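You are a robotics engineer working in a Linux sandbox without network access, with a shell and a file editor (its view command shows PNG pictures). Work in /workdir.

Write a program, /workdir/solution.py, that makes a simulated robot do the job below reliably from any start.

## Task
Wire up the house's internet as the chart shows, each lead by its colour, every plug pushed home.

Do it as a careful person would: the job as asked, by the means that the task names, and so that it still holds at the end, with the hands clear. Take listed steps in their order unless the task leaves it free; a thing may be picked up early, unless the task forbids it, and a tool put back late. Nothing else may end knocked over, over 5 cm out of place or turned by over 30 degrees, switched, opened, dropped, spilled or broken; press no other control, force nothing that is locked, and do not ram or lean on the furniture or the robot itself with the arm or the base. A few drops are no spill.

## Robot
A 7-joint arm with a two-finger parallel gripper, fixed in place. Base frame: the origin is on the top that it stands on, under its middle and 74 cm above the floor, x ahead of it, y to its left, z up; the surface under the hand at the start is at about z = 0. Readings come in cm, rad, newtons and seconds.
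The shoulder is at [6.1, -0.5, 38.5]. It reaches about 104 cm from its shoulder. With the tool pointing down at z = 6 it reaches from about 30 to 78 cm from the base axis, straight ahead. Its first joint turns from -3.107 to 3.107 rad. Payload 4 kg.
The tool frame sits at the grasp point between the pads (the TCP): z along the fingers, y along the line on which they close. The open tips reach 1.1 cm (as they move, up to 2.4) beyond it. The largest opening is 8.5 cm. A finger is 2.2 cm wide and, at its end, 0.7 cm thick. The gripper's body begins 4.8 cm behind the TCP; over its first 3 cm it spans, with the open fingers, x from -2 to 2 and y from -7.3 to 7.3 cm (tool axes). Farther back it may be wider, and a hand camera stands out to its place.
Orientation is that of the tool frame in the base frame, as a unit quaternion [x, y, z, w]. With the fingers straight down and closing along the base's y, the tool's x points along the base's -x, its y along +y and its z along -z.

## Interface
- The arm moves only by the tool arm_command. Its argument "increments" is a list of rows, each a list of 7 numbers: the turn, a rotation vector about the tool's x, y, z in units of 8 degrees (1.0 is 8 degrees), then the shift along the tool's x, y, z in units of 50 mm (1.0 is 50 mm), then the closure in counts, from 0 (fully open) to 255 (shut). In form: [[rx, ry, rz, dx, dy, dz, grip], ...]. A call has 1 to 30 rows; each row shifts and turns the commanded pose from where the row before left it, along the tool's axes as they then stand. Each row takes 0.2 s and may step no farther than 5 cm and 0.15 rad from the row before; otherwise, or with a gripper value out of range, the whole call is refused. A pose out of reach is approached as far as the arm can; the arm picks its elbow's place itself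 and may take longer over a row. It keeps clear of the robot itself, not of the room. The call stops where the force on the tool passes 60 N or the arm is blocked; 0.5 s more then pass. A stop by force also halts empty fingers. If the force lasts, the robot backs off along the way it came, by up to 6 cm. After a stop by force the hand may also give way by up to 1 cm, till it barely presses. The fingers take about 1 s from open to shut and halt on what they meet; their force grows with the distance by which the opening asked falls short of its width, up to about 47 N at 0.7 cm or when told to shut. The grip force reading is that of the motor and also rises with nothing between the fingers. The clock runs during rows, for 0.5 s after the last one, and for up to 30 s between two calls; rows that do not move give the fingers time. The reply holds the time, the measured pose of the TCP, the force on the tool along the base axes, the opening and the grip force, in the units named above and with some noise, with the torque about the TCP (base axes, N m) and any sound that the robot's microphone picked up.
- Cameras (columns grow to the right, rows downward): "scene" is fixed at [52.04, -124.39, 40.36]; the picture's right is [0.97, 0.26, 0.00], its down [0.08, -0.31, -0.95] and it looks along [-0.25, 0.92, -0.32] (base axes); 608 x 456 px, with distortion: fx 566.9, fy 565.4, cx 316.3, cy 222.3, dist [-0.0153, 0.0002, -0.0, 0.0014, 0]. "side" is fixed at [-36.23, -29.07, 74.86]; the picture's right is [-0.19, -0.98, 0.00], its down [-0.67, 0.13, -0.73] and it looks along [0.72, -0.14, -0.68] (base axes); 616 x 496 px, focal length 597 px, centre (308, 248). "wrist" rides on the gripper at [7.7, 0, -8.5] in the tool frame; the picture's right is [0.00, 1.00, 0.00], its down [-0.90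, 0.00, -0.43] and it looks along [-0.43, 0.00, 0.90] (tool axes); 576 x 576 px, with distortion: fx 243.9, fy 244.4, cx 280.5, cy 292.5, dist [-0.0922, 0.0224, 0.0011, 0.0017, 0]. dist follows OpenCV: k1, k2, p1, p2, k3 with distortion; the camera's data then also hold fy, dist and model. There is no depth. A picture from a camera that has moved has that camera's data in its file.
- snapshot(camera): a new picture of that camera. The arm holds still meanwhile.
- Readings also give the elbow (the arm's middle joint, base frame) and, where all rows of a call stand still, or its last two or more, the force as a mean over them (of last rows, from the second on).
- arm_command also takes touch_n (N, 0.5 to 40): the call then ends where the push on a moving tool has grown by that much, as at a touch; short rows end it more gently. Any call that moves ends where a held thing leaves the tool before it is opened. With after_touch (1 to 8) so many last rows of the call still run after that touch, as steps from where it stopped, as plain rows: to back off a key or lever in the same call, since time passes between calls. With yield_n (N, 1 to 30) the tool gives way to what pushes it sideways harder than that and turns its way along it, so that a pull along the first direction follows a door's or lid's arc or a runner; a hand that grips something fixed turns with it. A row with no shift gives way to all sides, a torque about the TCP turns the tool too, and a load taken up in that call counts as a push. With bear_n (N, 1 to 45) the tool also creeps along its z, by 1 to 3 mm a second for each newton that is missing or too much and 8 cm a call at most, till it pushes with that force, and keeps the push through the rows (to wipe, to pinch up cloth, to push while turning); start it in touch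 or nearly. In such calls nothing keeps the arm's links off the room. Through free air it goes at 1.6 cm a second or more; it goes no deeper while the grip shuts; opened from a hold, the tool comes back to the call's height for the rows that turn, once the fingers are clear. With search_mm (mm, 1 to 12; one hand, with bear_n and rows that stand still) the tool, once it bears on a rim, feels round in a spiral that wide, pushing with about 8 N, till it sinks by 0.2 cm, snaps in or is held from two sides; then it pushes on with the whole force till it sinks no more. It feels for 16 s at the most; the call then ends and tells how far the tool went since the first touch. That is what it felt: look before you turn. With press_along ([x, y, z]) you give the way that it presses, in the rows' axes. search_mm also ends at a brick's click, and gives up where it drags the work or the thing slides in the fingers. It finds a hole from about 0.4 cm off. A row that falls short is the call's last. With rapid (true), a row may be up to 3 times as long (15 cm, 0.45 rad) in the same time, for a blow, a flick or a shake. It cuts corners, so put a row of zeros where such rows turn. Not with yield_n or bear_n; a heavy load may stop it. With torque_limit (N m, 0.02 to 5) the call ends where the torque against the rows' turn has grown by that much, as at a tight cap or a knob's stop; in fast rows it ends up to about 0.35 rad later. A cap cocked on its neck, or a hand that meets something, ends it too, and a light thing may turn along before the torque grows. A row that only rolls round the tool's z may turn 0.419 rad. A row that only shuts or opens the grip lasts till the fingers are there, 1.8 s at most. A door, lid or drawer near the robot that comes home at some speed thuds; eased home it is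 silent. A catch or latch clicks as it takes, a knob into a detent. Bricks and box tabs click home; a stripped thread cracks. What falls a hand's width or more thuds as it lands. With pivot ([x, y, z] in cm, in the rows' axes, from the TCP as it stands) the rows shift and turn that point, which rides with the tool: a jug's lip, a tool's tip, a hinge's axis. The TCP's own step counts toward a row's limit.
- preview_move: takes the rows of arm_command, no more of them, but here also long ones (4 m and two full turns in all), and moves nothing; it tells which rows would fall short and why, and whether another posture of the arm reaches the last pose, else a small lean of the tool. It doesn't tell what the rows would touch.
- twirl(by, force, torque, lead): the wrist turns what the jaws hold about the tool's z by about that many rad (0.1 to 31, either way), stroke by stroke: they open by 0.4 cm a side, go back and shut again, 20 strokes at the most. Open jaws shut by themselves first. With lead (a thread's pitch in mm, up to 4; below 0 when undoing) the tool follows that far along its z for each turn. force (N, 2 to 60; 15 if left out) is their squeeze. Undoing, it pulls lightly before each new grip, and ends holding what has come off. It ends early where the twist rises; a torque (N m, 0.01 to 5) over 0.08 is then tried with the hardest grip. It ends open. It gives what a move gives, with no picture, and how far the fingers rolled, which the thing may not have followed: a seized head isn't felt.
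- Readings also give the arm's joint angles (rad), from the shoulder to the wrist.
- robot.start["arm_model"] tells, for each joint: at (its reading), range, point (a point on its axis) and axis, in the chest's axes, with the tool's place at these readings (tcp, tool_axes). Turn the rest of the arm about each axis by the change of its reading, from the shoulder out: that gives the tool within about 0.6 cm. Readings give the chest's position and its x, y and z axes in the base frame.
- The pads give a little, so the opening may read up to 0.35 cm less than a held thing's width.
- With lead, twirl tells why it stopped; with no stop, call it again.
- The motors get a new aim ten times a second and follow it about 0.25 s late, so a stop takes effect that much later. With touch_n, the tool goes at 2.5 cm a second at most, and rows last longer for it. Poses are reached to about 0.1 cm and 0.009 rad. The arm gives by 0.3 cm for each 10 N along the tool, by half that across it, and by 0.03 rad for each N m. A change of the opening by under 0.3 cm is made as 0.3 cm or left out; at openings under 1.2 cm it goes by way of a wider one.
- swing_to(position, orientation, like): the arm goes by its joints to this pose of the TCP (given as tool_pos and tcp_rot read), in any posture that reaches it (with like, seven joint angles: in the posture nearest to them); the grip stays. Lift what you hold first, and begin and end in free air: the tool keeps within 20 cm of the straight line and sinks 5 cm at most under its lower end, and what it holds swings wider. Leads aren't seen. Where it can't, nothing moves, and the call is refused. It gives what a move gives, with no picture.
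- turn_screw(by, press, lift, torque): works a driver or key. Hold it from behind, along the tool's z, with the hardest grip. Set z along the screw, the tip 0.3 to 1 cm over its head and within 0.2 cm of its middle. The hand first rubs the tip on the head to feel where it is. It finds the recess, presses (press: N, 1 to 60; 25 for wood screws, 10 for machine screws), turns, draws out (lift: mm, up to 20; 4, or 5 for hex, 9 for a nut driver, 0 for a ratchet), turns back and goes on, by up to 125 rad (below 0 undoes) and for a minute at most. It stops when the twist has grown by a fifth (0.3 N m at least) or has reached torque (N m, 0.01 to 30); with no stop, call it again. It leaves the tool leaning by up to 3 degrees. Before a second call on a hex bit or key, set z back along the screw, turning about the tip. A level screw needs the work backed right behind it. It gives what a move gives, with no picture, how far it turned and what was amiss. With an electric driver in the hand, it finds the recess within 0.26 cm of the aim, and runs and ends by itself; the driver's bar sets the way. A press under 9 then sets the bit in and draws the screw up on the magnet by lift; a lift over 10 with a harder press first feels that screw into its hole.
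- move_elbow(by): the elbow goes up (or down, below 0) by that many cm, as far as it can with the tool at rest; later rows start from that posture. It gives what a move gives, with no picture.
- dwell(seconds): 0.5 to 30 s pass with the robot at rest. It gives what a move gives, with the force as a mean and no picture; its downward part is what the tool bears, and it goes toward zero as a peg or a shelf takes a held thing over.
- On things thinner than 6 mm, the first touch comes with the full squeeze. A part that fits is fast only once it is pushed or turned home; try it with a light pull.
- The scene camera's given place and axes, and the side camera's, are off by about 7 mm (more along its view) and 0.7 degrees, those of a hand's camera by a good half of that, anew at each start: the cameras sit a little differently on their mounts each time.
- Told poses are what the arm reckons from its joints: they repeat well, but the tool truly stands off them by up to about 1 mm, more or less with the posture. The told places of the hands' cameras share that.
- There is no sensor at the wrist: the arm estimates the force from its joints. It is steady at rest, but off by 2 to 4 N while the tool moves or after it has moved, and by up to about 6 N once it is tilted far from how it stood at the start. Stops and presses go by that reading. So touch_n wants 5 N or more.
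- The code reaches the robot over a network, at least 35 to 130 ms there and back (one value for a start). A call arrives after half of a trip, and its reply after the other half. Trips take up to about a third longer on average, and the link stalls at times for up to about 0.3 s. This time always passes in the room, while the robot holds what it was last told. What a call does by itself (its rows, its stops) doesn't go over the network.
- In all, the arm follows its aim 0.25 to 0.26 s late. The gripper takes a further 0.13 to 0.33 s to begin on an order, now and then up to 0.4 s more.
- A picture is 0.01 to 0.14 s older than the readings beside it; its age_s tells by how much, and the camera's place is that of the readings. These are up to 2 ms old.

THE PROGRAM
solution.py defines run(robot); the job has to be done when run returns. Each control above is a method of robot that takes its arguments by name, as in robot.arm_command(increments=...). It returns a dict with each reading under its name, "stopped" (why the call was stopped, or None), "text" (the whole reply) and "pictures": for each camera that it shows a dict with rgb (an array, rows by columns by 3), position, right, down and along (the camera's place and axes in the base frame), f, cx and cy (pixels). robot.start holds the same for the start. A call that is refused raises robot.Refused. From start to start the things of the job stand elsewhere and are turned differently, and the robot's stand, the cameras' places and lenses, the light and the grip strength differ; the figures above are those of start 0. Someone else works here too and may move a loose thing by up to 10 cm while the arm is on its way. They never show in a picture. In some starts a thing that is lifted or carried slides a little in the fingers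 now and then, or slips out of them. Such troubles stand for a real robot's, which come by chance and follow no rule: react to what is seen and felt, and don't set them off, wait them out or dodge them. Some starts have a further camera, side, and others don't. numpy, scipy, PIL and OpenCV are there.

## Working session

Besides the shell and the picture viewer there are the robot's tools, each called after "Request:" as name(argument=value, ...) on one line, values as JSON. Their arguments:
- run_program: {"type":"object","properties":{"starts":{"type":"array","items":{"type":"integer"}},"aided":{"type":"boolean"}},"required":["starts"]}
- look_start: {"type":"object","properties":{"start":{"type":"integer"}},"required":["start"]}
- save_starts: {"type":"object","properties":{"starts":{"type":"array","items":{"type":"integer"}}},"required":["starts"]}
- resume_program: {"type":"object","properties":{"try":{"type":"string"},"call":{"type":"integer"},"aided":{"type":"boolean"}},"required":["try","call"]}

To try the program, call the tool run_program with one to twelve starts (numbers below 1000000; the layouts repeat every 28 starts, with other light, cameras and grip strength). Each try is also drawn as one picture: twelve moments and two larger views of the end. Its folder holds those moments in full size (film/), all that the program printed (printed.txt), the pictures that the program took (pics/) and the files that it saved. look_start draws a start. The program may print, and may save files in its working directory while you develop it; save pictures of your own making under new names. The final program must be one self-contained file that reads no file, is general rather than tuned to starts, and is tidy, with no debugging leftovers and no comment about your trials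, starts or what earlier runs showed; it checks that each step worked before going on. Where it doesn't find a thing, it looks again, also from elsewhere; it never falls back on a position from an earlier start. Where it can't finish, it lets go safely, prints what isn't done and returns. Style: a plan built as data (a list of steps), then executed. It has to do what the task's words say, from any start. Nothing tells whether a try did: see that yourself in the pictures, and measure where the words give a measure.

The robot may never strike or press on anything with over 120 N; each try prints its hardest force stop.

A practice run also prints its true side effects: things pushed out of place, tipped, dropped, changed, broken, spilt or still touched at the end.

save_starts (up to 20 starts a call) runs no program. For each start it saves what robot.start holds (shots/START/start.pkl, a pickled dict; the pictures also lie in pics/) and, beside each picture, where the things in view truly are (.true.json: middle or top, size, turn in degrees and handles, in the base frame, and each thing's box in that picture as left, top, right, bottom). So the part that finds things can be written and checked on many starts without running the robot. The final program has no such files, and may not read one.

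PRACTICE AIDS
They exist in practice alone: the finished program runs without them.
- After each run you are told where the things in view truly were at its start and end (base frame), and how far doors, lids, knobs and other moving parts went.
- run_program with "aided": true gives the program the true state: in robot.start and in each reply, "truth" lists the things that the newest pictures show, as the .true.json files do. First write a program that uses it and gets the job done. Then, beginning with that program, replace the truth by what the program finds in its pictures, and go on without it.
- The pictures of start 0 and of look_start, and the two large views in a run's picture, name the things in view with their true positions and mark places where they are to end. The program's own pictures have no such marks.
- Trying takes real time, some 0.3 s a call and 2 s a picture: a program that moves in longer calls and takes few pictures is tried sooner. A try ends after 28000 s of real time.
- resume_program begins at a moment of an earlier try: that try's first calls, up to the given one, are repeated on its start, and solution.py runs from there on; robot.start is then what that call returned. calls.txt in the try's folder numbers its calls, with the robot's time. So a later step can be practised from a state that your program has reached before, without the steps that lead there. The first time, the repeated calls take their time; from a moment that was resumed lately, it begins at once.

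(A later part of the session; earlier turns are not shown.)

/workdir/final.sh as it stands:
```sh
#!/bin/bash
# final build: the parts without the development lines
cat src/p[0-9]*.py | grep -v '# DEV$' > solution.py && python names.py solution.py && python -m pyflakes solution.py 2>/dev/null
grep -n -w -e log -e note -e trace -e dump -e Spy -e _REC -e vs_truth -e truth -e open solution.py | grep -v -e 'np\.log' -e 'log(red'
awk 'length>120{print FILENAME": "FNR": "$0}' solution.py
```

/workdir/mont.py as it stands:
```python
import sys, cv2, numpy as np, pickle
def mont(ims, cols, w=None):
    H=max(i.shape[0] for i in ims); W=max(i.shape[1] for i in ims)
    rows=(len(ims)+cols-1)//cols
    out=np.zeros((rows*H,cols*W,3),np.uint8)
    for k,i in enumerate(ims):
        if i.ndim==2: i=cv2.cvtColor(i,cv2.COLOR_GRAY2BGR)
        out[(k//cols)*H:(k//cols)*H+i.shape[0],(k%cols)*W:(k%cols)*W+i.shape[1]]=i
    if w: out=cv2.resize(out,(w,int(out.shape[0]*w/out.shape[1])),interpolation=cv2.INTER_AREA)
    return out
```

```bash
cd /workdir && sed -i 's/\btrial\b/candidate/g' src/p2_row.py && sed -i 's/grid = plane_grid(candidate.foot + (box.height - 0.4) \* UP, candidate.right, -UP, columns, rows)/grid = plane_grid(candidate.foot + (box.height - 0.4) * UP, candidate.right, -UP, columns, rows)/' src/p2_row.py && ./final.sh; sed -n 220,236p solution.py; cp solution.py tmp/final_1.py; md5sum solution.py
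```

```text
unused globals: ['run']
long lines: 0
1197:        """About how many cables are in the way of the open fingers."""
        return image - cv2.GaussianBlur(image, (0, 0), 1.0 / cell)

    drawing = local_detail(drawing)
    best = Front(box, guess.foot, guess.yaw, -1.0)
    for yaw in guess.yaw + np.linspace(-swing, swing, 5 if swing else 1):
        for depth in np.arange(-reach, reach + 1e-6, 1.5 * cell):
            candidate = Front(box, guess.foot + depth * guess.inward, yaw)
            if (candidate.foot - view.place) @ candidate.inward < 3:
                continue
            grid = plane_grid(candidate.foot + (box.height - 0.4) * UP, candidate.right, -UP, columns, rows)
            seen = local_detail(view.sample(grey, grid, float(grey.mean())))
            candidate.match, x, _ = peak(cv2.matchTemplate(seen, drawing, cv2.TM_CCOEFF_NORMED))
            if candidate.match > best.match:
                candidate.foot = candidate.foot + (x - slack) * cell * candidate.right
                best = candidate
    return best

98752eea20515f331b2790de06ae7673  solution.py
```

Request:
run_program(starts=[1000,1001,1002,1003,1004,1005,1006,1007,1008,1009,1010,1011])

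```text
start 1000: the program ran to its end; ended at 992 s after 773 calls; force stops 0; side effects: none; picture: runs/043_start1000/film.png
truly, at the start (base frame, cm): yellow lead middle [28.9, -22.3, 0.4]; yellow plug middle [27.6, -9.7, 0.7], turned -13.0 degrees; yellow plug middle [35.4, -11.5, 0.7], turned -13.0 degrees; blue lead middle [56.4, -29.9, 0.5]; blue plug middle [51.0, -18.3, 0.7], turned 7.0 degrees; blue plug middle [59.0, -17.7, 0.7], turned 7.0 degrees; green lead middle [12.4, -21.4, 0.4]; green plug middle [14.8, -9.0, 0.7], turned -29.0 degrees; green plug middle [21.8, -13.0, 0.7], turned -29.0 degrees; red lead middle [80.8, -24.3, 0.4]; red plug middle [76.8, -12.3, 0.7], turned 0.0 degrees; red plug middle [84.8, -12.3, 0.7], turned 0.0 degrees; grey lead middle [50.3, -27.0, 0.4]; grey plug middle [46.5, -14.8, 0.7], turned -1.0 degrees; grey plug middle [54.4, -15.3, 0.7], turned 0.0 degrees; wiring chart middle [47.7, 13.7, 13.3], turned 10.0 degrees
truly, at the end (base frame, cm): yellow lead middle [30.9, -20.0, 1.8]; yellow plug middle [24.5, -8.3, 3.4], turned 0.0 degrees; yellow plug middle [37.0, -8.3, 3.4], turned 0.0 degrees; blue lead middle [52.9, -18.8, 1.7]; blue plug middle [41.2, -8.3, 3.4], turned -1.0 degrees; blue plug middle [64.5, -8.3, 3.4], turned -1.0 degrees; green lead middle [57.9, -18.3, 2.4]; green plug middle [44.5, -8.3, 3.4], turned 0.0 degrees; green plug middle [71.1, -8.3, 3.4], turned -1.0 degrees; red lead middle [54.8, -19.9, 1.8]; red plug middle [47.9, -8.3, 3.4], turned 2.0 degrees; red plug middle [61.2, -8.3, 3.4], turned -1.0 degrees; grey lead middle [64.3, -18.2, 1.8]; grey plug middle [51.1, -8.3, 3.4], turned 0.0 degrees; grey plug middle [77.7, -8.3, 3.4], turned -1.0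 degrees; wiring chart middle [47.7, 13.7, 13.3], turned 10.0 degrees
grey lead: the plug does not go in
All ten plugs are home.

start 1001: the program ran to its end; ended at 791 s after 610 calls; force stops 0; side effects: none; picture: runs/043_start1001/film.png
truly, at the start (base frame, cm): yellow lead middle [39.5, -31.2, 0.4]; yellow plug middle [34.4, -19.7, 0.7], turned 6.0 degrees; yellow plug middle [42.3, -18.9, 0.7], turned 6.0 degrees; blue lead middle [57.7, -38.0, 0.2]; blue plug middle [51.8, -26.9, 0.7], turned 9.0 degrees; blue plug middle [59.7, -25.6, 0.7], turned 9.0 degrees; green lead middle [24.4, -25.2, 0.4]; green plug middle [18.2, -14.3, 0.7], turned 11.0 degrees; green plug middle [26.1, -12.7, 0.7], turned 11.0 degrees; red lead middle [87.4, -25.1, 0.4]; red plug middle [77.5, -17.3, 0.7], turned 33.0 degrees; red plug middle [84.2, -12.9, 0.7], turned 33.0 degrees; grey lead middle [49.1, -25.0, 0.4]; grey plug middle [46.3, -12.7, 0.7], turned -6.0 degrees; grey plug middle [54.2, -13.6, 0.7], turned -6.0 degrees
truly, at the end (base frame, cm): yellow lead middle [30.9, -20.0, 1.8]; yellow plug middle [24.5, -8.3, 3.4], turned -1.0 degrees; yellow plug middle [37.0, -8.3, 3.4], turned 0.0 degrees; blue lead middle [52.9, -18.8, 1.7]; blue plug middle [41.2, -8.3, 3.4], turned 0.0 degrees; blue plug middle [64.5, -8.3, 3.4], turned 0.0 degrees; green lead middle [57.8, -18.3, 2.5]; green plug middle [44.5, -8.3, 3.3], turned 0.0 degrees; green plug middle [71.1, -8.3, 3.4], turned -1.0 degrees; red lead middle [54.5, -19.9, 1.7]; red plug middle [47.8, -8.3, 3.4], turned 0.0 degrees; red plug middle [61.2, -8.3, 3.4], turned 0.0 degrees; grey lead middle [64.5, -18.3, 2.1]; grey plug middle [51.2, -8.3, 3.4], turned 2.0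 degrees; grey plug middle [77.7, -8.3, 3.4], turned -1.0 degrees; wiring chart middle [40.9, 15.7, 13.3], turned 4.0 degrees
red lead: the plug has not stayed in its socket
All ten plugs are home.

start 1002: the program ran to its end; ended at 1213 s after 942 calls; force stops 0; side effects: none; picture: runs/043_start1002/film.png
truly, at the start (base frame, cm): yellow lead middle [18.0, -42.0, 0.4]; yellow plug middle [24.7, -31.4, 0.7], turned -51.0 degrees; yellow plug middle [29.8, -37.5, 0.7], turned -51.0 degrees; blue lead middle [20.7, -56.1, 0.4]; blue plug middle [30.7, -48.1, 0.8], turned -68.0 degrees; blue plug middle [32.9, -55.4, 0.7], turned -68.0 degrees; green lead middle [8.4, -46.0, 0.4]; green plug middle [12.6, -34.9, 0.7], turned -43.0 degrees; green plug middle [19.2, -38.5, 0.7], turned -40.0 degrees; red lead middle [43.0, -69.9, 0.4]; red plug middle [48.5, -58.5, 0.7], turned -44.0 degrees; red plug middle [54.2, -64.1, 0.7], turned -44.0 degrees; grey lead middle [28.4, -49.8, 0.4]; grey plug middle [35.4, -39.3, 0.7], turned -52.0 degrees; grey plug middle [40.3, -45.6, 0.7], turned -52.0 degrees
truly, at the end (base frame, cm): yellow lead middle [18.3, -32.4, 1.8]; yellow plug middle [22.1, -19.6, 3.4], turned -45.0 degrees; yellow plug middle [30.9, -28.5, 3.4], turned -45.0 degrees; blue lead middle [40.7, -40.1, 5.6]; blue plug middle [33.9, -31.5, 3.4], turned -43.0 degrees; blue plug middle [50.4, -48.0, 3.4], turned -45.0 degrees; green lead middle [38.7, -50.3, 2.4]; green plug middle [36.2, -33.8, 3.4], turned -44.0 degrees; green plug middle [55.1, -52.6, 3.4], turned -46.0 degrees; red lead middle [35.1, -49.1, 1.7]; red plug middle [38.6, -36.1, 3.4], turned -45.0 degrees; red plug middle [48.1, -45.6, 3.4],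 turned -45.0 degrees; grey lead middle [42.4, -53.4, 2.2]; grey plug middle [40.9, -38.4, 3.4], turned -45.0 degrees; grey plug middle [59.7, -57.3, 3.4], turned -47.0 degrees; wiring chart middle [63.9, -29.0, 13.3], turned -36.0 degrees
blue lead: the arm met resistance on its way
blue lead: the arm met resistance on its way
grey lead: the plug has not stayed in its socket
green lead: the fingers closed on nothing
All ten plugs are home.

start 1003: the program ran to its end; ended at 2167 s after 1727 calls; force stops 0; side effects: none; picture: runs/043_start1003/film.png
truly, at the start (base frame, cm): yellow lead middle [7.1, -43.9, 0.4]; yellow plug middle [14.1, -34.9, 0.7], turned 152.0 degrees; yellow plug middle [18.1, -41.0, 1.1], turned 94.0 degrees; blue lead middle [16.9, -59.2, 0.4]; blue plug middle [23.8, -48.2, 0.7], turned -50.0 degrees; blue plug middle [28.3, -54.8, 0.8], turned -48.0 degrees; green lead middle [-0.3, -29.9, 0.4]; green plug middle [3.4, -17.5, 0.7], turned -34.0 degrees; green plug middle [9.6, -22.7, 0.7], turned -34.0 degrees; red lead middle [29.6, -60.2, 0.4]; red plug middle [38.8, -51.9, 0.7], turned -68.0 degrees; red plug middle [42.3, -59.1, 0.7], turned -66.0 degrees; grey lead middle [18.6, -47.5, 0.5]; grey plug middle [26.3, -37.5, 0.7], turned -58.0 degrees; grey plug middle [30.5, -44.3, 0.7], turned -58.0 degrees
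truly, at the end (base frame, cm): yellow lead middle [12.1, -31.4, 2.1]; yellow plug middle [15.0, -19.7, 3.3], turned 135.0 degrees; yellow plug middle [23.8, -28.4, 3.4], turned 134.0 degrees; blue lead middle [27.7, -47.2, 1.6]; blue plug middle [26.8, -31.5, 3.4], turned -45.0 degrees; blue plug middle [43.3, -47.9, 3.4], turned -46.0 degrees; green lead middle [31.6, -50.3, 1.9]; green plug middle [29.2, -33.8, 3.3], turned -45.0 degrees; green plug middle [48.0, -52.6, 3.4], turned -46.0 degrees; red lead middle [1.6, -53.3, -11.2]; red plug middle [12.7, -48.2, 0.9], turned 138.0 degrees; red plug middle [3.2, -52.6, -31.3], turned -154.0 degrees; grey lead middle [36.3, -54.9, 1.9]; grey plug middle [33.9, -38.5, 3.4], turned -44.0 degrees; grey plug middle [52.6, -57.2, 3.4], turned -47.0 degrees; wiring chart middle [46.2, -16.6, 13.3], turned -39.0 degrees
red lead: the fingers closed on more than the plug
red lead: the fingers closed on more than the plug
red lead: the fingers closed on more than the plug
red lead: the plug is not where it was seen
red lead: its loose plugs are not to be seen
red lead: its loose plugs are not to be seen
red lead: its loose plugs are not to be seen
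unhook: its loose plugs are not to be seen
red lead: its loose plugs are not to be seen
red lead: its loose plugs are not to be seen
red lead: its loose plugs are not to be seen
red lead: its loose plugs are not to be seen
red lead: its loose plugs are not to be seen
red lead: its loose plugs are not to be seen
red lead: its loose plugs are not to be seen
unhook: its loose plugs are not to be seen
red lead: its loose plugs are not to be seen
red lead: its loose plugs are not to be seen
red lead: its loose plugs are not to be seen
red lead: its loose plugs are not to be seen
red lead: its loose plugs are not to be seen
red lead: its loose plugs are not to be seen
red lead: its loose plugs are not to be seen
red lead: its loose plugs are not to be seen
Not done: red lead into router 3; red lead into rooms 101

start 1004: the program ran to its end; ended at 888 s after 670 calls; force stops 0; side effects: none; picture: runs/043_start1004/film.png
truly, at the start (base frame, cm): yellow lead middle [17.1, -39.2, 0.4]; yellow plug middle [21.4, -27.3, 0.7], turned -38.0 degrees; yellow plug middle [27.6, -32.3, 0.7], turned -38.0 degrees; blue lead middle [32.3, -52.8, 0.4]; blue plug middle [40.2, -43.0, 0.7], turned -58.0 degrees; blue plug middle [44.5, -49.8, 0.7], turned -58.0 degrees; green lead middle [8.8, -23.8, 0.4]; green plug middle [13.4, -12.1, 0.7], turned -40.0 degrees; green plug middle [19.5, -17.2, 0.7], turned -40.0 degrees; red lead middle [44.6, -58.3, 0.4]; red plug middle [54.2, -50.1, 0.7], turned -68.0 degrees; red plug middle [57.2, -57.5, 0.7], turned -68.0 degrees; grey lead middle [26.4, -44.4, 0.4]; grey plug middle [32.3, -33.3, 0.7], turned -46.0 degrees; grey plug middle [37.8, -39.0, 0.7], turned -46.0 degrees; wiring chart middle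 [49.7, -4.0, 13.3], turned -38.0 degrees
truly, at the end (base frame, cm): yellow lead middle [18.3, -25.3, 1.8]; yellow plug middle [22.1, -12.6, 3.4], turned -45.0 degrees; yellow plug middle [30.9, -21.4, 3.4], turned -45.0 degrees; blue lead middle [34.6, -40.0, 1.6]; blue plug middle [33.9, -24.4, 3.4], turned -46.0 degrees; blue plug middle [50.3, -40.9, 3.4], turned -46.0 degrees; green lead middle [38.6, -43.2, 2.4]; green plug middle [36.2, -26.7, 3.4], turned -45.0 degrees; green plug middle [55.1, -45.5, 3.4], turned -46.0 degrees; red lead middle [35.1, -42.0, 1.8]; red plug middle [38.6, -29.0, 3.4], turned -45.0 degrees; red plug middle [48.1, -38.5, 3.4], turned -45.0 degrees; grey lead middle [43.3, -47.8, 1.8]; grey plug middle [40.9, -31.4, 3.4], turned -44.0 degrees; grey plug middle [59.7, -50.2, 3.4], turned -46.0 degrees
All ten plugs are home.

start 1005: the program ran to its end; ended at 951 s after 734 calls; force stops 0; side effects: none; picture: runs/043_start1005/film.png
truly, at the start (base frame, cm): yellow lead middle [21.9, -35.6, 0.4]; yellow plug middle [31.2, -26.9, 0.7], turned -65.0 degrees; yellow plug middle [34.5, -34.2, 0.7], turned -65.0 degrees; blue lead middle [41.9, -65.8, 0.5]; blue plug middle [43.4, -53.2, 0.7], turned -26.0 degrees; blue plug middle [50.6, -56.8, 0.7], turned -26.0 degrees; green lead middle [7.0, -33.0, 0.4]; green plug middle [18.0, -26.8, 0.7], turned -79.0 degrees; green plug middle [19.5, -34.7, 0.7], turned -79.0 degrees; red lead middle [47.4, -67.1, 0.4]; red plug middle [56.2, -57.9, 0.7], turned -62.0 degrees; red plug middle [59.8, -65.1, 0.7], turned -61.0 degrees; grey lead middle [35.6, -52.9, 0.4]; grey plug middle [40.1, -41.1, 0.7], turned -40.0 degrees; grey plug middle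 [46.3, -46.2, 0.7], turned -40.0 degrees; wiring chart middle [62.8, -19.0, 13.3], turned -51.0 degrees
truly, at the end (base frame, cm): yellow lead middle [25.4, -32.5, 1.8]; yellow plug middle [29.2, -19.7, 3.4], turned -44.0 degrees; yellow plug middle [38.0, -28.5, 3.4], turned -45.0 degrees; blue lead middle [41.9, -47.1, 1.7]; blue plug middle [41.0, -31.4, 3.4], turned -45.0 degrees; blue plug middle [57.5, -47.9, 3.4], turned -46.0 degrees; green lead middle [45.6, -50.2, 2.4]; green plug middle [43.3, -33.8, 3.3], turned -45.0 degrees; green plug middle [62.1, -52.6, 3.4], turned -47.0 degrees; red lead middle [42.5, -49.4, 1.8]; red plug middle [45.7, -36.1, 3.4], turned -45.0 degrees; red plug middle [55.2, -45.6, 3.4], turned -45.0 degrees; grey lead middle [50.3, -54.8, 1.8]; grey plug middle [48.0, -38.5, 3.4], turned -45.0 degrees; grey plug middle [66.8, -57.3, 3.4], turned -46.0 degrees; wiring chart middle [62.8, -19.0, 13.3], turned -51.0 degrees
All ten plugs are home.

start 1006: the program ran to its end; ended at 1702 s after 1398 calls; force stops 0; side effects: none; picture: runs/043_start1006/film.png
truly, at the start (base frame, cm): yellow lead middle [17.7, -39.8, 0.4]; yellow plug middle [24.9, -29.4, 0.7], turned -53.0 degrees; yellow plug middle [29.7, -35.8, 0.7], turned -53.0 degrees; blue lead middle [29.1, -57.4, 0.5]; blue plug middle [34.8, -46.0, 0.7], turned -45.0 degrees; blue plug middle [40.3, -51.8, 0.7], turned -46.0 degrees; green lead middle [9.8, -32.5, 0.4]; green plug middle [10.9, -19.9, 0.7], turned -23.0 degrees; green plug middle [18.2, -23.1, 0.7], turned -23.0 degrees; red lead middle [41.9, -75.6, 0.3]; red plug middle [46.8, -64.0, 0.7], turned -42.0 degrees; red plug middle [52.8, -69.3, 0.7], turned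 -42.0 degrees; grey lead middle [29.3, -52.2, 0.4]; grey plug middle [33.8, -41.2, 0.7], turned -46.0 degrees; grey plug middle [40.8, -45.4, 0.7], turned -43.0 degrees
truly, at the end (base frame, cm): yellow lead middle [18.3, -32.4, 1.8]; yellow plug middle [22.1, -19.6, 3.4], turned -45.0 degrees; yellow plug middle [30.9, -28.5, 3.4], turned -45.0 degrees; blue lead middle [34.7, -47.1, 1.7]; blue plug middle [33.9, -31.4, 3.4], turned -45.0 degrees; blue plug middle [50.4, -48.0, 3.4], turned -45.0 degrees; green lead middle [38.6, -50.3, 2.4]; green plug middle [36.2, -33.8, 3.4], turned -45.0 degrees; green plug middle [55.1, -52.6, 3.4], turned -46.0 degrees; red lead middle [35.1, -49.1, 1.7]; red plug middle [38.6, -36.1, 3.4], turned -45.0 degrees; red plug middle [48.1, -45.6, 3.4], turned -45.0 degrees; grey lead middle [42.7, -68.8, 1.9]; grey plug middle [26.2, -70.3, -7.2], turned 56.0 degrees; grey plug middle [59.7, -57.3, 3.4], turned -47.0 degrees; wiring chart middle [57.6, -18.3, 13.3], turned -38.0 degrees
grey lead: the plug lies out of the hand's reach
grey lead: the plug lies out of the hand's reach
grey lead: the plug lies out of the hand's reach
grey lead: the plug lies out of the hand's reach
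grey lead: the plug lies out of the hand's reach
grey lead: the plug lies out of the hand's reach
grey lead: the plug lies out of the hand's reach
grey lead: the plug lies out of the hand's reach
grey lead: the plug lies out of the hand's reach
grey lead: the plug lies out of the hand's reach
grey lead: the plug lies out of the hand's reach
grey lead: the plug lies out of the hand's reach
grey lead: the plug lies out of the hand's reach
grey lead: the plug lies out of the hand's reach
grey lead: the plug lies out of the hand's reach
grey lead: the plug lies out of the hand's reach
grey lead: the plug lies out of the hand's reach
grey lead: the plug lies out of the hand's reach
grey lead: the plug lies out of the hand's reach
grey lead: the plug lies out of the hand's reach
grey lead: the plug lies out of the hand's reach
grey lead: the plug lies out of the hand's reach
grey lead: the plug lies out of the hand's reach
grey lead: the plug lies out of the hand's reach
Not done: grey lead into router 4

start 1007: the program ran to its end; ended at 1339 s after 1042 calls; force stops 0; side effects: none; picture: runs/043_start1007/film.png
truly, at the start (base frame, cm): yellow lead middle [9.8, -48.6, 0.5]; yellow plug middle [15.3, -37.4, 0.7], turned -45.0 degrees; yellow plug middle [21.3, -43.0, 0.7], turned -48.0 degrees; blue lead middle [27.5, -62.2, 0.6]; blue plug middle [37.1, -53.8, 0.7], turned -74.0 degrees; blue plug middle [39.4, -61.5, 0.7], turned -74.0 degrees; green lead middle [5.1, -44.7, 0.4]; green plug middle [12.6, -34.5, 0.7], turned -55.0 degrees; green plug middle [17.2, -41.1, 0.7], turned -54.0 degrees; red lead middle [26.4, -76.0, 0.3]; red plug middle [31.2, -64.3, 0.7], turned -41.0 degrees; red plug middle [37.3, -69.6, 0.7],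 turned -41.0 degrees; grey lead middle [15.9, -56.1, 0.4]; grey plug middle [24.1, -46.2, 0.7], turned -57.0 degrees; grey plug middle [27.9, -53.2, 0.7], turned -59.0 degrees
truly, at the end (base frame, cm): yellow lead middle [11.3, -39.5, 1.8]; yellow plug middle [15.0, -26.7, 3.4], turned -45.0 degrees; yellow plug middle [23.9, -35.5, 3.4], turned -45.0 degrees; blue lead middle [28.5, -54.7, 1.7]; blue plug middle [26.8, -38.5, 3.4], turned -45.0 degrees; blue plug middle [43.3, -55.0, 3.4], turned -46.0 degrees; green lead middle [31.6, -57.4, 2.4]; green plug middle [29.1, -40.8, 3.3], turned -46.0 degrees; green plug middle [47.9, -59.7, 3.4], turned -47.0 degrees; red lead middle [28.1, -56.2, 1.7]; red plug middle [31.5, -43.2, 3.4], turned -44.0 degrees; red plug middle [41.0, -52.7, 3.4], turned -45.0 degrees; grey lead middle [36.0, -61.8, 1.9]; grey plug middle [33.9, -45.5, 3.4], turned -44.0 degrees; grey plug middle [52.6, -64.3, 3.4], turned -47.0 degrees; wiring chart middle [42.3, -20.3, 13.3], turned -44.0 degrees
green lead: the plug does not go in
green lead: the plug has not stayed in its socket
All ten plugs are home.

start 1008: the program ran to its end; ended at 1026 s after 811 calls; force stops 0; side effects: none; picture: runs/043_start1008/film.png
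truly, at the start (base frame, cm): yellow lead middle [18.8, -32.9, 0.4]; yellow plug middle [24.4, -21.6, 0.7], turned -43.0 degrees; yellow plug middle [30.0, -27.3, 0.7], turned -45.0 degrees; blue lead middle [41.8, -57.8, 0.4]; blue plug middle [41.3, -45.6, 0.7], turned -12.0 degrees; blue plug middle [49.2, -47.3, 0.7], turned -12.0 degrees; green lead middle [13.0, -29.9, 0.5]; green plug middle [20.3, -19.6, 0.7], turned -54.0 degrees; green plug middle [25.0, -26.1, 0.7], turned -53.0 degrees; red lead middle [45.7, -69.9, 0.4]; red plug middle [47.8, -57.5, 0.7], turned -28.0 degrees; red plug middle [54.9, -61.3, 0.7], turned -28.0 degrees; grey lead middle [28.3, -40.7, 0.4]; grey plug middle [34.8, -29.9, 0.7], turned -50.0 degrees; grey plug middle [40.0, -36.0, 0.7], turned -50.0 degrees; wiring chart middle [61.5, -17.1, 13.3], turned -52.0 degrees
truly, at the end (base frame, cm): yellow lead middle [18.4, -25.4, 1.8]; yellow plug middle [22.1, -12.6, 3.4], turned -45.0 degrees; yellow plug middle [30.9, -21.4, 3.4], turned -45.0 degrees; blue lead middle [34.4, -39.8, 1.7]; blue plug middle [33.9, -24.4, 3.4], turned -45.0 degrees; blue plug middle [50.4, -40.9, 3.4], turned -46.0 degrees; green lead middle [38.6, -43.2, 2.4]; green plug middle [36.2, -26.7, 3.4], turned -45.0 degrees; green plug middle [55.1, -45.5, 3.4], turned -46.0 degrees; red lead middle [35.4, -42.3, 1.8]; red plug middle [38.6, -29.1, 3.4], turned -43.0 degrees; red plug middle [48.1, -38.6, 3.4], turned -45.0 degrees; grey lead middle [43.2, -47.7, 1.8]; grey plug middle [40.9, -31.4, 3.4], turned -45.0 degrees; grey plug middle [59.7, -50.2, 3.4], turned -47.0 degrees; wiring chart middle [61.5, -17.1, 13.3], turned -52.0 degrees
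blue lead: the fingers closed on nothing
green lead: the fingers closed on more than the plug
All ten plugs are home.

start 1009: the program ran to its end; ended at 2126 s after 1620 calls; force stops 0; side effects: none; picture: runs/043_start1009/film.png
truly, at the start (base frame, cm): yellow lead middle [22.9, -35.5, 0.5]; yellow plug middle [25.9, -23.5, 0.8], turned -32.0 degrees; yellow plug middle [33.7, -28.1, 0.7], turned -40.0 degrees; blue lead middle [41.3, -60.5, 0.6]; blue plug middle [45.7, -48.2, 0.7], turned -37.0 degrees; blue plug middle [51.3, -53.7, 0.8], turned -35.0 degrees; green lead middle [16.5, -30.9, 0.5]; green plug middle [16.0, -17.9, 0.7], turned -14.0 degrees; green plug middle [23.5, -21.0, 0.7], turned -15.0 degrees; red lead middle [46.1, -69.0, 0.6]; red plug middle [55.0, -60.0, 0.7], turned -61.0 degrees; red plug middle [58.1, -66.4, 0.7], turned -58.0 degrees; grey lead middle [30.9, -49.7, 0.4]; grey plug middle [36.7, -38.5, 0.7], turned -46.0 degrees; grey plug middle [42.2, -44.2, 0.7], turned -46.0 degrees; wiring chart middle [60.6, -16.0, 13.3], turned -36.0 degrees
truly, at the end (base frame, cm): yellow lead middle [21.9, -28.8, 1.8]; yellow plug middle [25.6, -16.1, 3.4], turned -45.0 degrees; yellow plug middle [34.5, -24.9, 3.4], turned -45.0 degrees; blue lead middle [39.8, -42.1, 3.3]; blue plug middle [37.5, -27.9, 3.4], turned -44.0 degrees; blue plug middle [53.9, -44.4, 3.4], turned -47.0 degrees; green lead middle [42.6, -46.6, 5.9]; green plug middle [39.6, -30.6, 3.5], turned -41.0 degrees; green plug middle [58.4, -49.1, 3.5], turned -48.0 degrees; red lead middle [40.9, -49.8, 4.3]; red plug middle [42.1, -32.7, 3.4], turned -43.0 degrees; red plug middle [40.9, -53.4, 1.1], turned 129.0 degrees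; grey lead middle [47.1, -51.2, 3.0]; grey plug middle [44.4, -34.9, 3.3], turned -45.0 degrees; grey plug middle [63.2, -53.7, 3.4], turned -47.0 degrees; wiring chart middle [60.6, -16.0, 13.3], turned -36.0 degrees
red lead: the fingers met something on their way down
red lead: the plug does not go in
red lead: the fingers closed on more than the plug
grey lead: the fingers met something on their way down
grey lead: the plug has been moved
grey lead: the plug has been moved
red lead: the fingers closed on nothing
red lead: the arm met resistance on its way
red lead: the arm met resistance on its way
red lead: the arm met resistance on its way
red lead: the arm met resistance on its way
red lead: the plug slipped out of the fingers
red lead: the arm met resistance on its way
Not done: red lead into rooms 101

start 1010: the program ran to its end; ended at 938 s after 710 calls; force stops 0; side effects: none; picture: runs/043_start1010/film.png
truly, at the start (base frame, cm): yellow lead middle [20.7, -37.6, 0.4]; yellow plug middle [28.3, -27.5, 0.7], turned -55.0 degrees; yellow plug middle [32.8, -34.0, 0.7], turned -55.0 degrees; blue lead middle [44.6, -66.8, 0.4]; blue plug middle [45.6, -54.3, 0.7], turned -22.0 degrees; blue plug middle [52.3, -57.0, 0.8], turned -20.0 degrees; green lead middle [13.5, -42.9, 0.3]; green plug middle [19.4, -31.7, 0.7], turned -48.0 degrees; green plug middle [24.9, -37.8, 0.8], turned -46.0 degrees; red lead middle [47.7, -69.0, 0.5]; red plug middle [57.7, -60.0, 0.7], turned -60.0 degrees; red plug middle [59.7, -68.6, 0.7], turned -67.0 degrees; grey lead middle [36.0, -52.2, 0.4]; grey plug middle [38.5, -39.8, 0.7], turned -30.0 degrees; grey plug middle [45.4, -43.8, 0.7], turned -30.0 degrees; wiring chart middle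 [60.3, -17.2, 13.3], turned -46.0 degrees
truly, at the end (base frame, cm): yellow lead middle [25.5, -32.5, 1.8]; yellow plug middle [29.2, -19.7, 3.4], turned -43.0 degrees; yellow plug middle [38.0, -28.5, 3.4], turned -45.0 degrees; blue lead middle [41.7, -47.0, 1.6]; blue plug middle [41.0, -31.4, 3.4], turned -46.0 degrees; blue plug middle [57.5, -48.0, 3.4], turned -45.0 degrees; green lead middle [45.7, -50.3, 2.4]; green plug middle [43.3, -33.8, 3.4], turned -45.0 degrees; green plug middle [62.1, -52.6, 3.4], turned -46.0 degrees; red lead middle [42.2, -49.1, 1.7]; red plug middle [45.7, -36.1, 3.4], turned -45.0 degrees; red plug middle [55.2, -45.6, 3.4], turned -45.0 degrees; grey lead middle [50.4, -54.8, 1.8]; grey plug middle [48.0, -38.4, 3.4], turned -44.0 degrees; grey plug middle [66.8, -57.3, 3.4], turned -46.0 degrees; wiring chart middle [60.3, -17.2, 13.3], turned -46.0 degrees
red lead: the fingers closed on nothing
All ten plugs are home.

start 1011: the program ran to its end; ended at 1013 s after 757 calls; force stops 0; side effects: none; picture: runs/043_start1011/film.png
truly, at the start (base frame, cm): yellow lead middle [6.3, -48.4, 0.4]; yellow plug middle [20.2, -48.0, 0.7], turned -102.0 degrees; yellow plug middle [14.7, -56.9, 0.8], turned -108.0 degrees; blue lead middle [34.8, -61.9, 0.4]; blue plug middle [44.4, -53.7, 0.7], turned -68.0 degrees; blue plug middle [47.4, -61.2, 0.7], turned -68.0 degrees; green lead middle [11.4, -39.9, 0.4]; green plug middle [12.9, -27.4, 0.7], turned -25.0 degrees; green plug middle [20.2, -30.9, 0.7], turned -25.0 degrees; red lead middle [48.4, -75.6, 0.4]; red plug middle [55.9, -65.4, 0.7], turned -55.0 degrees; red plug middle [60.5, -72.0, 0.7], turned -55.0 degrees; grey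 lead middle [23.6, -55.7, 0.4]; grey plug middle [32.8, -47.0, 0.7], turned -64.0 degrees; grey plug middle [36.0, -54.3, 0.7], turned -66.0 degrees; wiring chart middle [66.6, -34.7, 13.3], turned -45.0 degrees
truly, at the end (base frame, cm): yellow lead middle [18.0, -39.1, 1.7]; yellow plug middle [22.1, -26.7, 3.4], turned -45.0 degrees; yellow plug middle [30.9, -35.6, 3.4], turned -44.0 degrees; blue lead middle [34.9, -54.3, 1.7]; blue plug middle [33.9, -38.5, 3.4], turned -46.0 degrees; blue plug middle [50.4, -55.0, 3.4], turned -45.0 degrees; green lead middle [38.6, -57.4, 2.3]; green plug middle [36.2, -40.9, 3.4], turned -44.0 degrees; green plug middle [55.0, -59.7, 3.4], turned -46.0 degrees; red lead middle [37.0, -57.2, 1.8]; red plug middle [38.6, -43.2, 3.4], turned -43.0 degrees; red plug middle [48.1, -52.7, 3.4], turned -45.0 degrees; grey lead middle [43.3, -61.9, 1.8]; grey plug middle [40.9, -45.5, 3.4], turned -44.0 degrees; grey plug middle [59.7, -64.3, 3.4], turned -46.0 degrees
All ten plugs are home.
```

View /workdir/runs/043_start1003/film.png

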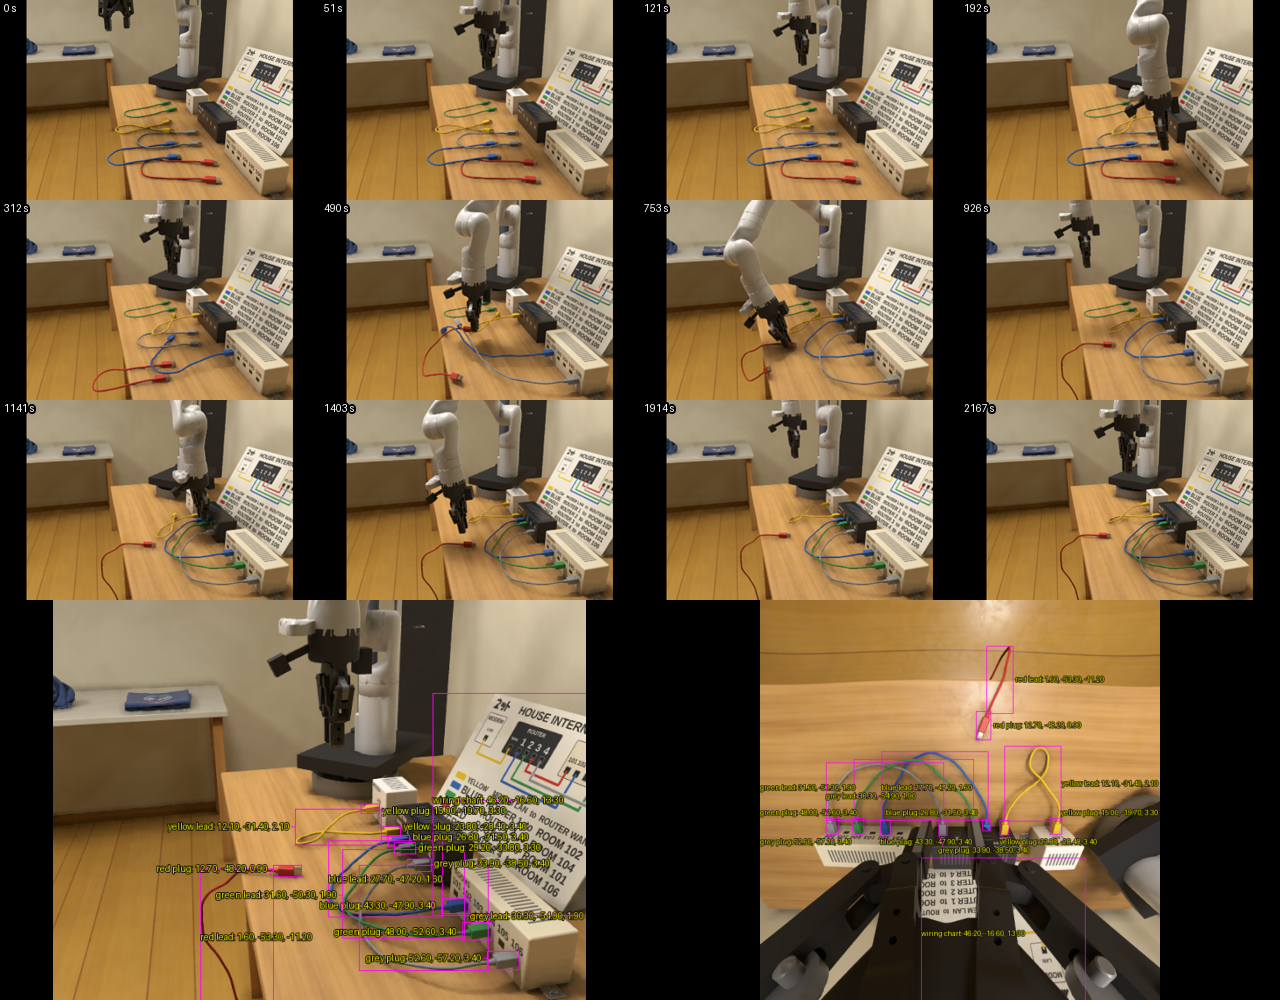

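View /workdir/runs/043_start1006/film.png

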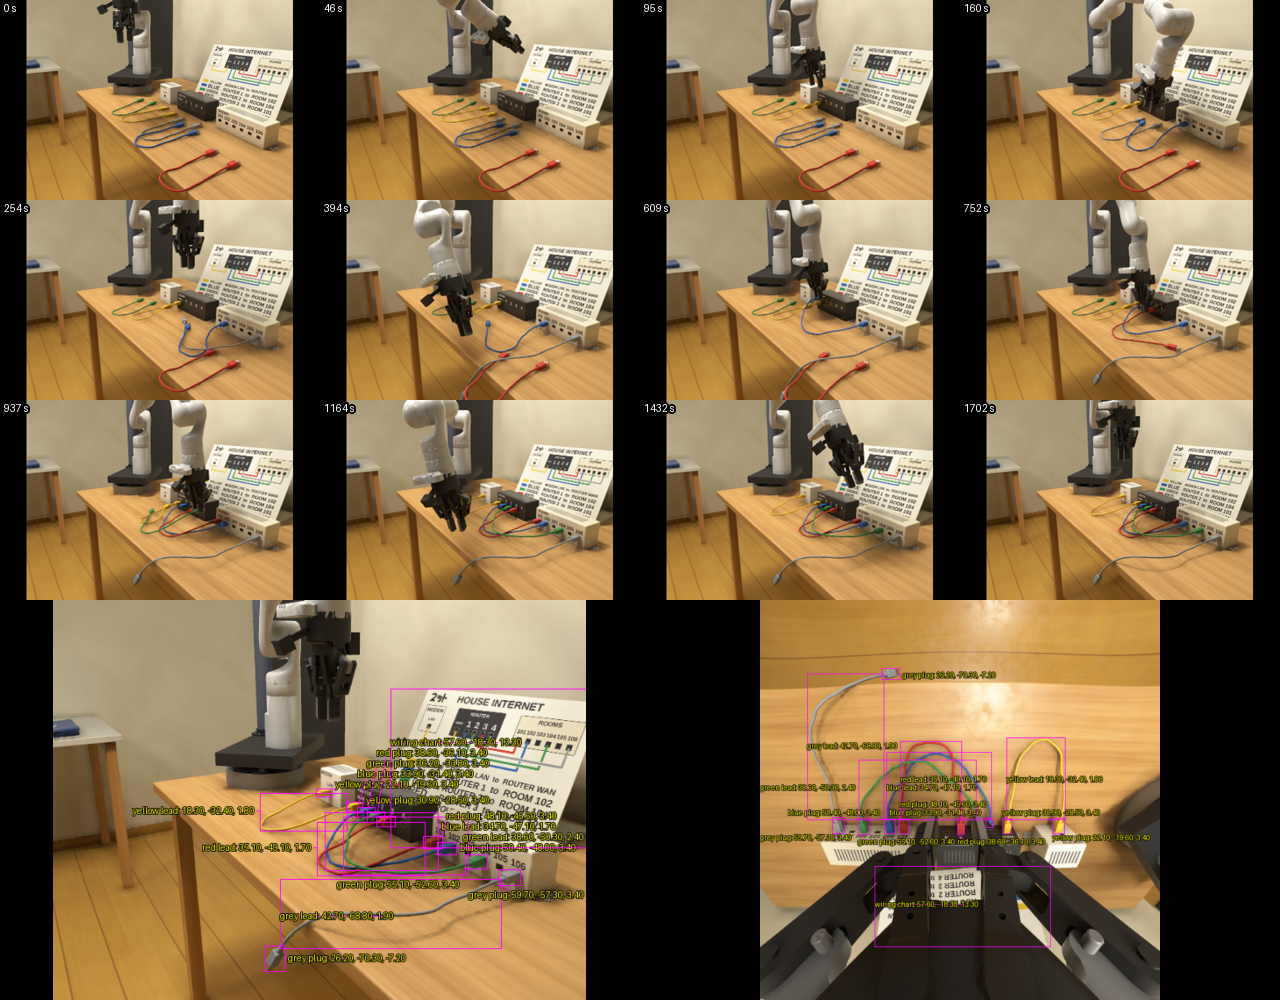

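```bash
cd /workdir; ls runs/043_start1003 runs/043_start1003/pics | head -30; ls runs/043_start1003/pics | wc -l; sed -n 1,12p runs/043_start1003/calls.txt | cut -c1-260; cat tops.py; cat dev_head.py
```

```text
runs/043_start1003:
calls.txt
film
film.png
pics
printed.txt
solution.py

runs/043_start1003/pics:
000_scene.json
000_scene.png
000_side.json
000_side.png
000_wrist.json
000_wrist.png
005_wrist.json
005_wrist.png
007_wrist.json
007_wrist.png
009_wrist.json
009_wrist.png
012_wrist.json
012_wrist.png
014_wrist.json
014_wrist.png
016_wrist.json
016_wrist.png
019_wrist.json
019_wrist.png
021_wrist.json
840
1 1.3 s arm_command
2 3.9 s swing_to
3 5.8 s arm_command
4 6.0 s snapshot
5 8.9 s arm_command
6 9.0 s snapshot
7 10.5 s arm_command
8 10.6 s snapshot
9 12.8 s arm_command
10 12.9 s snapshot
11 14.8 s arm_command
12 14.9 s snapshot
# usage: tops.py "[(run,[snap idx of first overview,...])]" : stitched top views at the start of attempts
from ds import *
import re
def top(r,idx,z=0.6,cell=0.2):
    al,inw=np.arange(-36,52,cell),np.arange(7,-33,-cell)
    g=r.site.pose.points(plane_grid(z*UP,heading(0),heading(90),al,inw)); best=np.full(g.shape[:2],1e9); out=np.zeros(g.shape,np.uint8)
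    for i in idx:
        v=r.view(i); d=np.linalg.norm(g-v.place,axis=2); ok=v.sample(np.ones(v.rgb.shape[:2],np.float32),g)>.99
        m=ok&(d<best); out[m]=v.sample(v.rgb,g)[m]; best[m]=d[m]
    out=np.clip(out*(200/np.percentile(out,85)),0,255).astype(np.uint8)
    return np.ascontiguousarray(out[:,:,::-1])
def attempts(r):
    t=open(r.d+'/log.txt').read()
    return [(m.group(1),int(m.group(2))) for m in re.finditer(r'^(\w+) t \d+ snap (\d+)',t,re.M)]
if __name__=='__main__':
    ims=[]
    for d,ks in eval(sys.argv[1]):
        r=Run(d); A=attempts(r)+[('end',len(r.snaps)-1)]
        for k in ks:
            c,i=A[k]; idx=[i]
            if c!='end':
                hi=lambda j: j<len(r.snaps) and r.snaps[j]['pic']['position'][2]>27.5
                while hi(i): i+=1
                idx=[]
                while i>0 and hi(i-1): i-=1; idx.append(i)
            ims.append(label(top(r,[j for j in idx if j<len(r.snaps)],cell=float(sys.argv[3]) if len(sys.argv)>3 else .2),'%s #%d %s'%(d[9:],k,c)))
    cv2.imwrite('tmp/a.png',mont(ims,int(sys.argv[2]) if len(sys.argv)>2 else 3))
# ---- development harness
import pickle as _pk, time as _tm
_LOG = open('log.txt', 'w'); _REC = {'snaps': [], 'notes': [], 'calls': [], 'trace': []}
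def _fmt(a): return ' '.join(str(np.round(x, 2).tolist()) if isinstance(x, (np.ndarray, float, np.floating)) else str(x) for x in a)
def log(*a):
    _LOG.write(_fmt(a) + '\n'); _LOG.flush()
def trace(*a): _REC['trace'].append((len(_REC['snaps']), _fmt(a)))
def note(kind, **kw):
    _REC['notes'].append(dict(kind=kind, snap=len(_REC['snaps']), **kw))
_KEYS = ('t','tool_pos','tcp_rot','force','mean force','wrist_torque','width','finger_force','joint angles','elbow','chest position','chest axes',"joints allow a turn about the tool's z of",'stops so far')
class Spy:
    def __init__(s, r, drop_side=False):
        s._r = r; s.start = dict(r.start); s.Refused = r.Refused; s.truth = r.start.get('truth'); s.n = 0; s.last = r.start; s.seen = set()
        if drop_side: s.start['pictures'] = {k: v for k, v in r.start['pictures'].items() if k != 'side'}
    def __getattr__(s, name):
        f = getattr(s._r, name)
        def g(**kw):
            s.n += 1
            rep = f(**kw)
            if name == 'snapshot':
                s.truth = rep.get('truth')
                _REC['snaps'].append(dict(call=s.n, truth=s.truth, cam=kw['camera'], tool=(s.last['tool_pos'], s.last['tcp_rot']), width=s.last['width'], pic={k: v for k, v in rep['pictures'][kw['camera']].items() if k != 'rgb'}))
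            elif name != 'preview_move':
                s.last = rep
                _REC['calls'].append((s.n, name, rep['t'], rep['tool_pos'], rep['tcp_rot'], rep['force'], rep['width'], rep['joint angles'], rep['elbow'], rep['stopped']))
                ex = []
                for l in rep['text'].split('\n'):
                    if l.split(':')[0] in _KEYS or (('hardest' in l or 'leant' in l) and l in s.seen): continue
                    s.seen.add(l); ex.append(l.replace('the force on the tool changed by as much as was asked', 'touch').split('; the commanded')[0][:130])
                if ex: log('    [%d %s]' % (s.n, name[:4]), ' | '.join(ex))
            elif 'would fall short' in rep: _REC['trace'].append((len(_REC['snaps']), 'preview ' + str(rep['would fall short'])[:300]))
            return rep
        return g
def dump(): _pk.dump(_REC, open('rec.pkl', 'wb'))
def fr_state(site, arm): return dict(fronts={k: (f.foot, f.yaw) for k, f in site.fronts.items()}, mount=arm.mount)

def vs_truth(job, colour, plug):
    ts = [t for t in (job.robot.truth or []) if t['name'] == colour + ' plug']
    if not ts: return ''
    t = min(ts, key=lambda t: np.linalg.norm(t['centre'] - plug.place))
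    d = plug.local(t['centre']) - [0.06, 0, 0]; dy = (t['yaw'] + 90 - yaw_of(plug.frame[:, 0]) + 90) % 180 - 90
    if np.abs(d).max() < 0.15 and abs(dy) < 3.5: return 'ok'
    return 'TRUE d=%s yaw%+.0f tilt%d' % (np.round(d, 2).tolist(), dy, t['tilt'])
def dev_held(job, colour):
    job.arm.look(); v = vs_truth(job, colour, job.arm.pose @ job.held)
    if v not in ('ok', ''): log('  held', v)
```

```bash
cd /workdir && cat ds.py; cat runs/043_start1003/pics/005_wrist.json; cat sub.py; cat sumy.py; cat lg.sh
```

```text
import pickle,glob,os,sys,json,time
from mont import mont
exec(''.join(open(f).read() for f in sorted(glob.glob('src/p[0-9]*.py'))))
class Run:
    def __init__(s,d):
        s.d=d=sorted(glob.glob('runs/'+d))[-1] if not d.startswith('runs') else d
        s.rec=pickle.load(open(d+'/rec.pkl','rb')); s.notes=s.rec['notes']; s.snaps=s.rec['snaps']
        s.files=[f for f in sorted(glob.glob(d+'/pics/*.png'),key=lambda f:int(os.path.basename(f).split('_')[0])) if not os.path.basename(f).startswith('000')]
        st=[n for n in s.notes if n['kind']=='site']
        s.mount=np.zeros(6)
        if st:
            s.mount=st[0]['mount']; s.site=Site({k:Front(BOXES[k],*v) for k,v in st[0]['fronts'].items()})
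    def view(s,i):
        p=dict(s.snaps[i]['pic']); p['rgb']=cv2.imread(s.files[i])[:,:,::-1].copy(); return View(p).remount(s.mount)
    def of(s,kind): return [n for n in s.notes if n['kind']==kind]
def crop(v,c,r=45,z=2,img=None):
    x,y=np.round(v.project(c)).astype(int); im=v.rgb[:,:,::-1] if img is None else img
    im=cv2.copyMakeBorder(np.ascontiguousarray(im),300,300,300,300,0)
    return cv2.resize(im[y+300-r:y+300+r,x+300-r:x+300+r],None,fx=z,fy=z,interpolation=cv2.INTER_CUBIC)
def label(im,t): cv2.putText(im,str(t),(3,14),0,.5,(255,0,255),1); return im
def _sight(r,i):
    s=r.snaps[i]; hand=Pose(np.array(s['tool'][0],float),Rotation.from_quat(s['tool'][1]).as_matrix())
    return Sight(r.view(i),hand,s['width'],r.site)
Run.sight=_sight
PAL={'yellow':(0,220,240),'green':(0,200,0),'red':(0,0,255),'blue':(255,80,0),'grey':(200,200,200)}
def painted(s):
    im=sum(s.colour[c][...,None]*np.array(PAL[c]) for c in COLOURS)+s.fingers[...,None]*np.array([60,0,60])+s.devices[...,None]*np.array([0,40,40])
    return np.clip(im,0,255).astype(np.uint8)
def outline(im,v,plug,col=(255,0,255),z=1,o=(0,0)):
    for sh in (BODY_SHAPE,BOOT_SHAPE,NOSE_SHAPE):
        p=((v.project(plug.points(sh))-o+.5)*z-.5); cv2.polylines(im,[cv2.convexHull((p*16).astype(np.int32))],True,col,1,cv2.LINE_AA,4)
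    return im
def cropfit(v,plug,r=42,z=2,img=None):
    o=np.round(v.project(plug.place))-r
    return outline(crop(v,plug.place,r,z,img),v,plug,z=z,o=o)
def ypr(p): return np.round(Rotation.from_matrix(p.frame).as_euler('ZYX',degrees=True),1)
def log(*a): print(*[np.round(x,2) if isinstance(x,(np.ndarray,float)) else x for x in a])
def note(*a,**k): pass
def trace(*a,**k): pass
{"position": [10.15, -52.74, 28.37], "right": [-0.7062, 0.7079, -0.0089], "down": [0.4416, 0.4503, 0.7761], "along": [0.5534, 0.5441, -0.6307], "f": 243.9, "cx": 280.5, "cy": 292.5, "fy": 244.4, "dist": [-0.0922, 0.0224, 0.0011, 0.0017, 0], "model": "radial", "age_s": 0.075}def sub(f,a,b):
    f=f if '/' in f else __import__('glob').glob('src/%s*.py'%f)[0]
    s=open(f).read(); assert s.count(a)==1,(f,a,s.count(a)); open(f,'w').write(s.replace(a,b))
def cut(f,a,b,new):
    f=f if '/' in f else __import__('glob').glob('src/%s*.py'%f)[0]
    s=open(f).read(); i=s.index(a); j=s.index(b,i) if b else len(s); open(f,'w').write(s[:i]+new+s[j:])
# usage: sumy.py NNN  -> one line per start
import sys,glob,re,collections
for d in sorted(glob.glob('runs/%s_*'%sys.argv[1]),key=lambda d:int(d.split('start')[1])):
    try: L=open(d+'/log.txt').read().split('\n')
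    except Exception as e: print(d,e); continue
    att=collections.Counter(l.split()[0] for l in L if re.match(r'(grey|blue|red|green|yellow) t',l))
    tr=collections.Counter(re.sub(r'[\[:].*','',l[10:]).strip()[4:34] for l in L if 'TROUBLE' in l)
    end=[l for l in L if l.startswith(('END','FATAL'))]
    print(d[5:], ' '.join(e[:60] for e in end), ' '.join('%s%d'%(k[:4],v) for k,v in att.items()), dict(tr))
# usage: lg.sh run [from-regex] [n lines]
grep -v -e elbow -e ' -> ' -e 'move\] out' -e 'heard: snap$' -e 'inspect.* 0\.[01].* ok' -e 'inspect.* -0\..* ok' runs/$1/log.txt | python -c "
import sys,re
t=sys.stdin.read()
t=re.sub(r'\n  ends (\d+) (.*)',lambda m:' ov'+m.group(1)+' '+re.sub(r'[\[\] ]|\.0\b','',m.group(2)),t)
t=re.sub(r'\n  for (\w+)',r' ->\1',t); t=re.sub(r'\n  (plug|cover|grip|took|spot|tug|held|felt|push|probe|phantom|moved|traced|secure|unwind)',r' | \1',t)
t=re.sub(r'(?<=\d)\.0\b','',t).replace(', ',',').replace('out of reach,approached as far as the arm can','OOR').replace('(1 is at the shoulder)','').replace(' way 0 ',' ').replace('the ','').replace(' arm_]',']').replace('arm was stopped on its way: stopped in row','STOP').replace(': force on tool changed by as much as was','')
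t=re.sub(r' q 0\.9\d* ok','',t); t=re.sub(r'\n    \[\d+\] stopped in row \d+: touch','',t)
L=t.split('\n'); a=next((i for i,l in enumerate(L) if re.search(sys.argv[1],l)),0)
print('\n'.join(l[:300] for l in L[a:a+int(sys.argv[2])]))" "${2:-.}" "${3:-200}"
```

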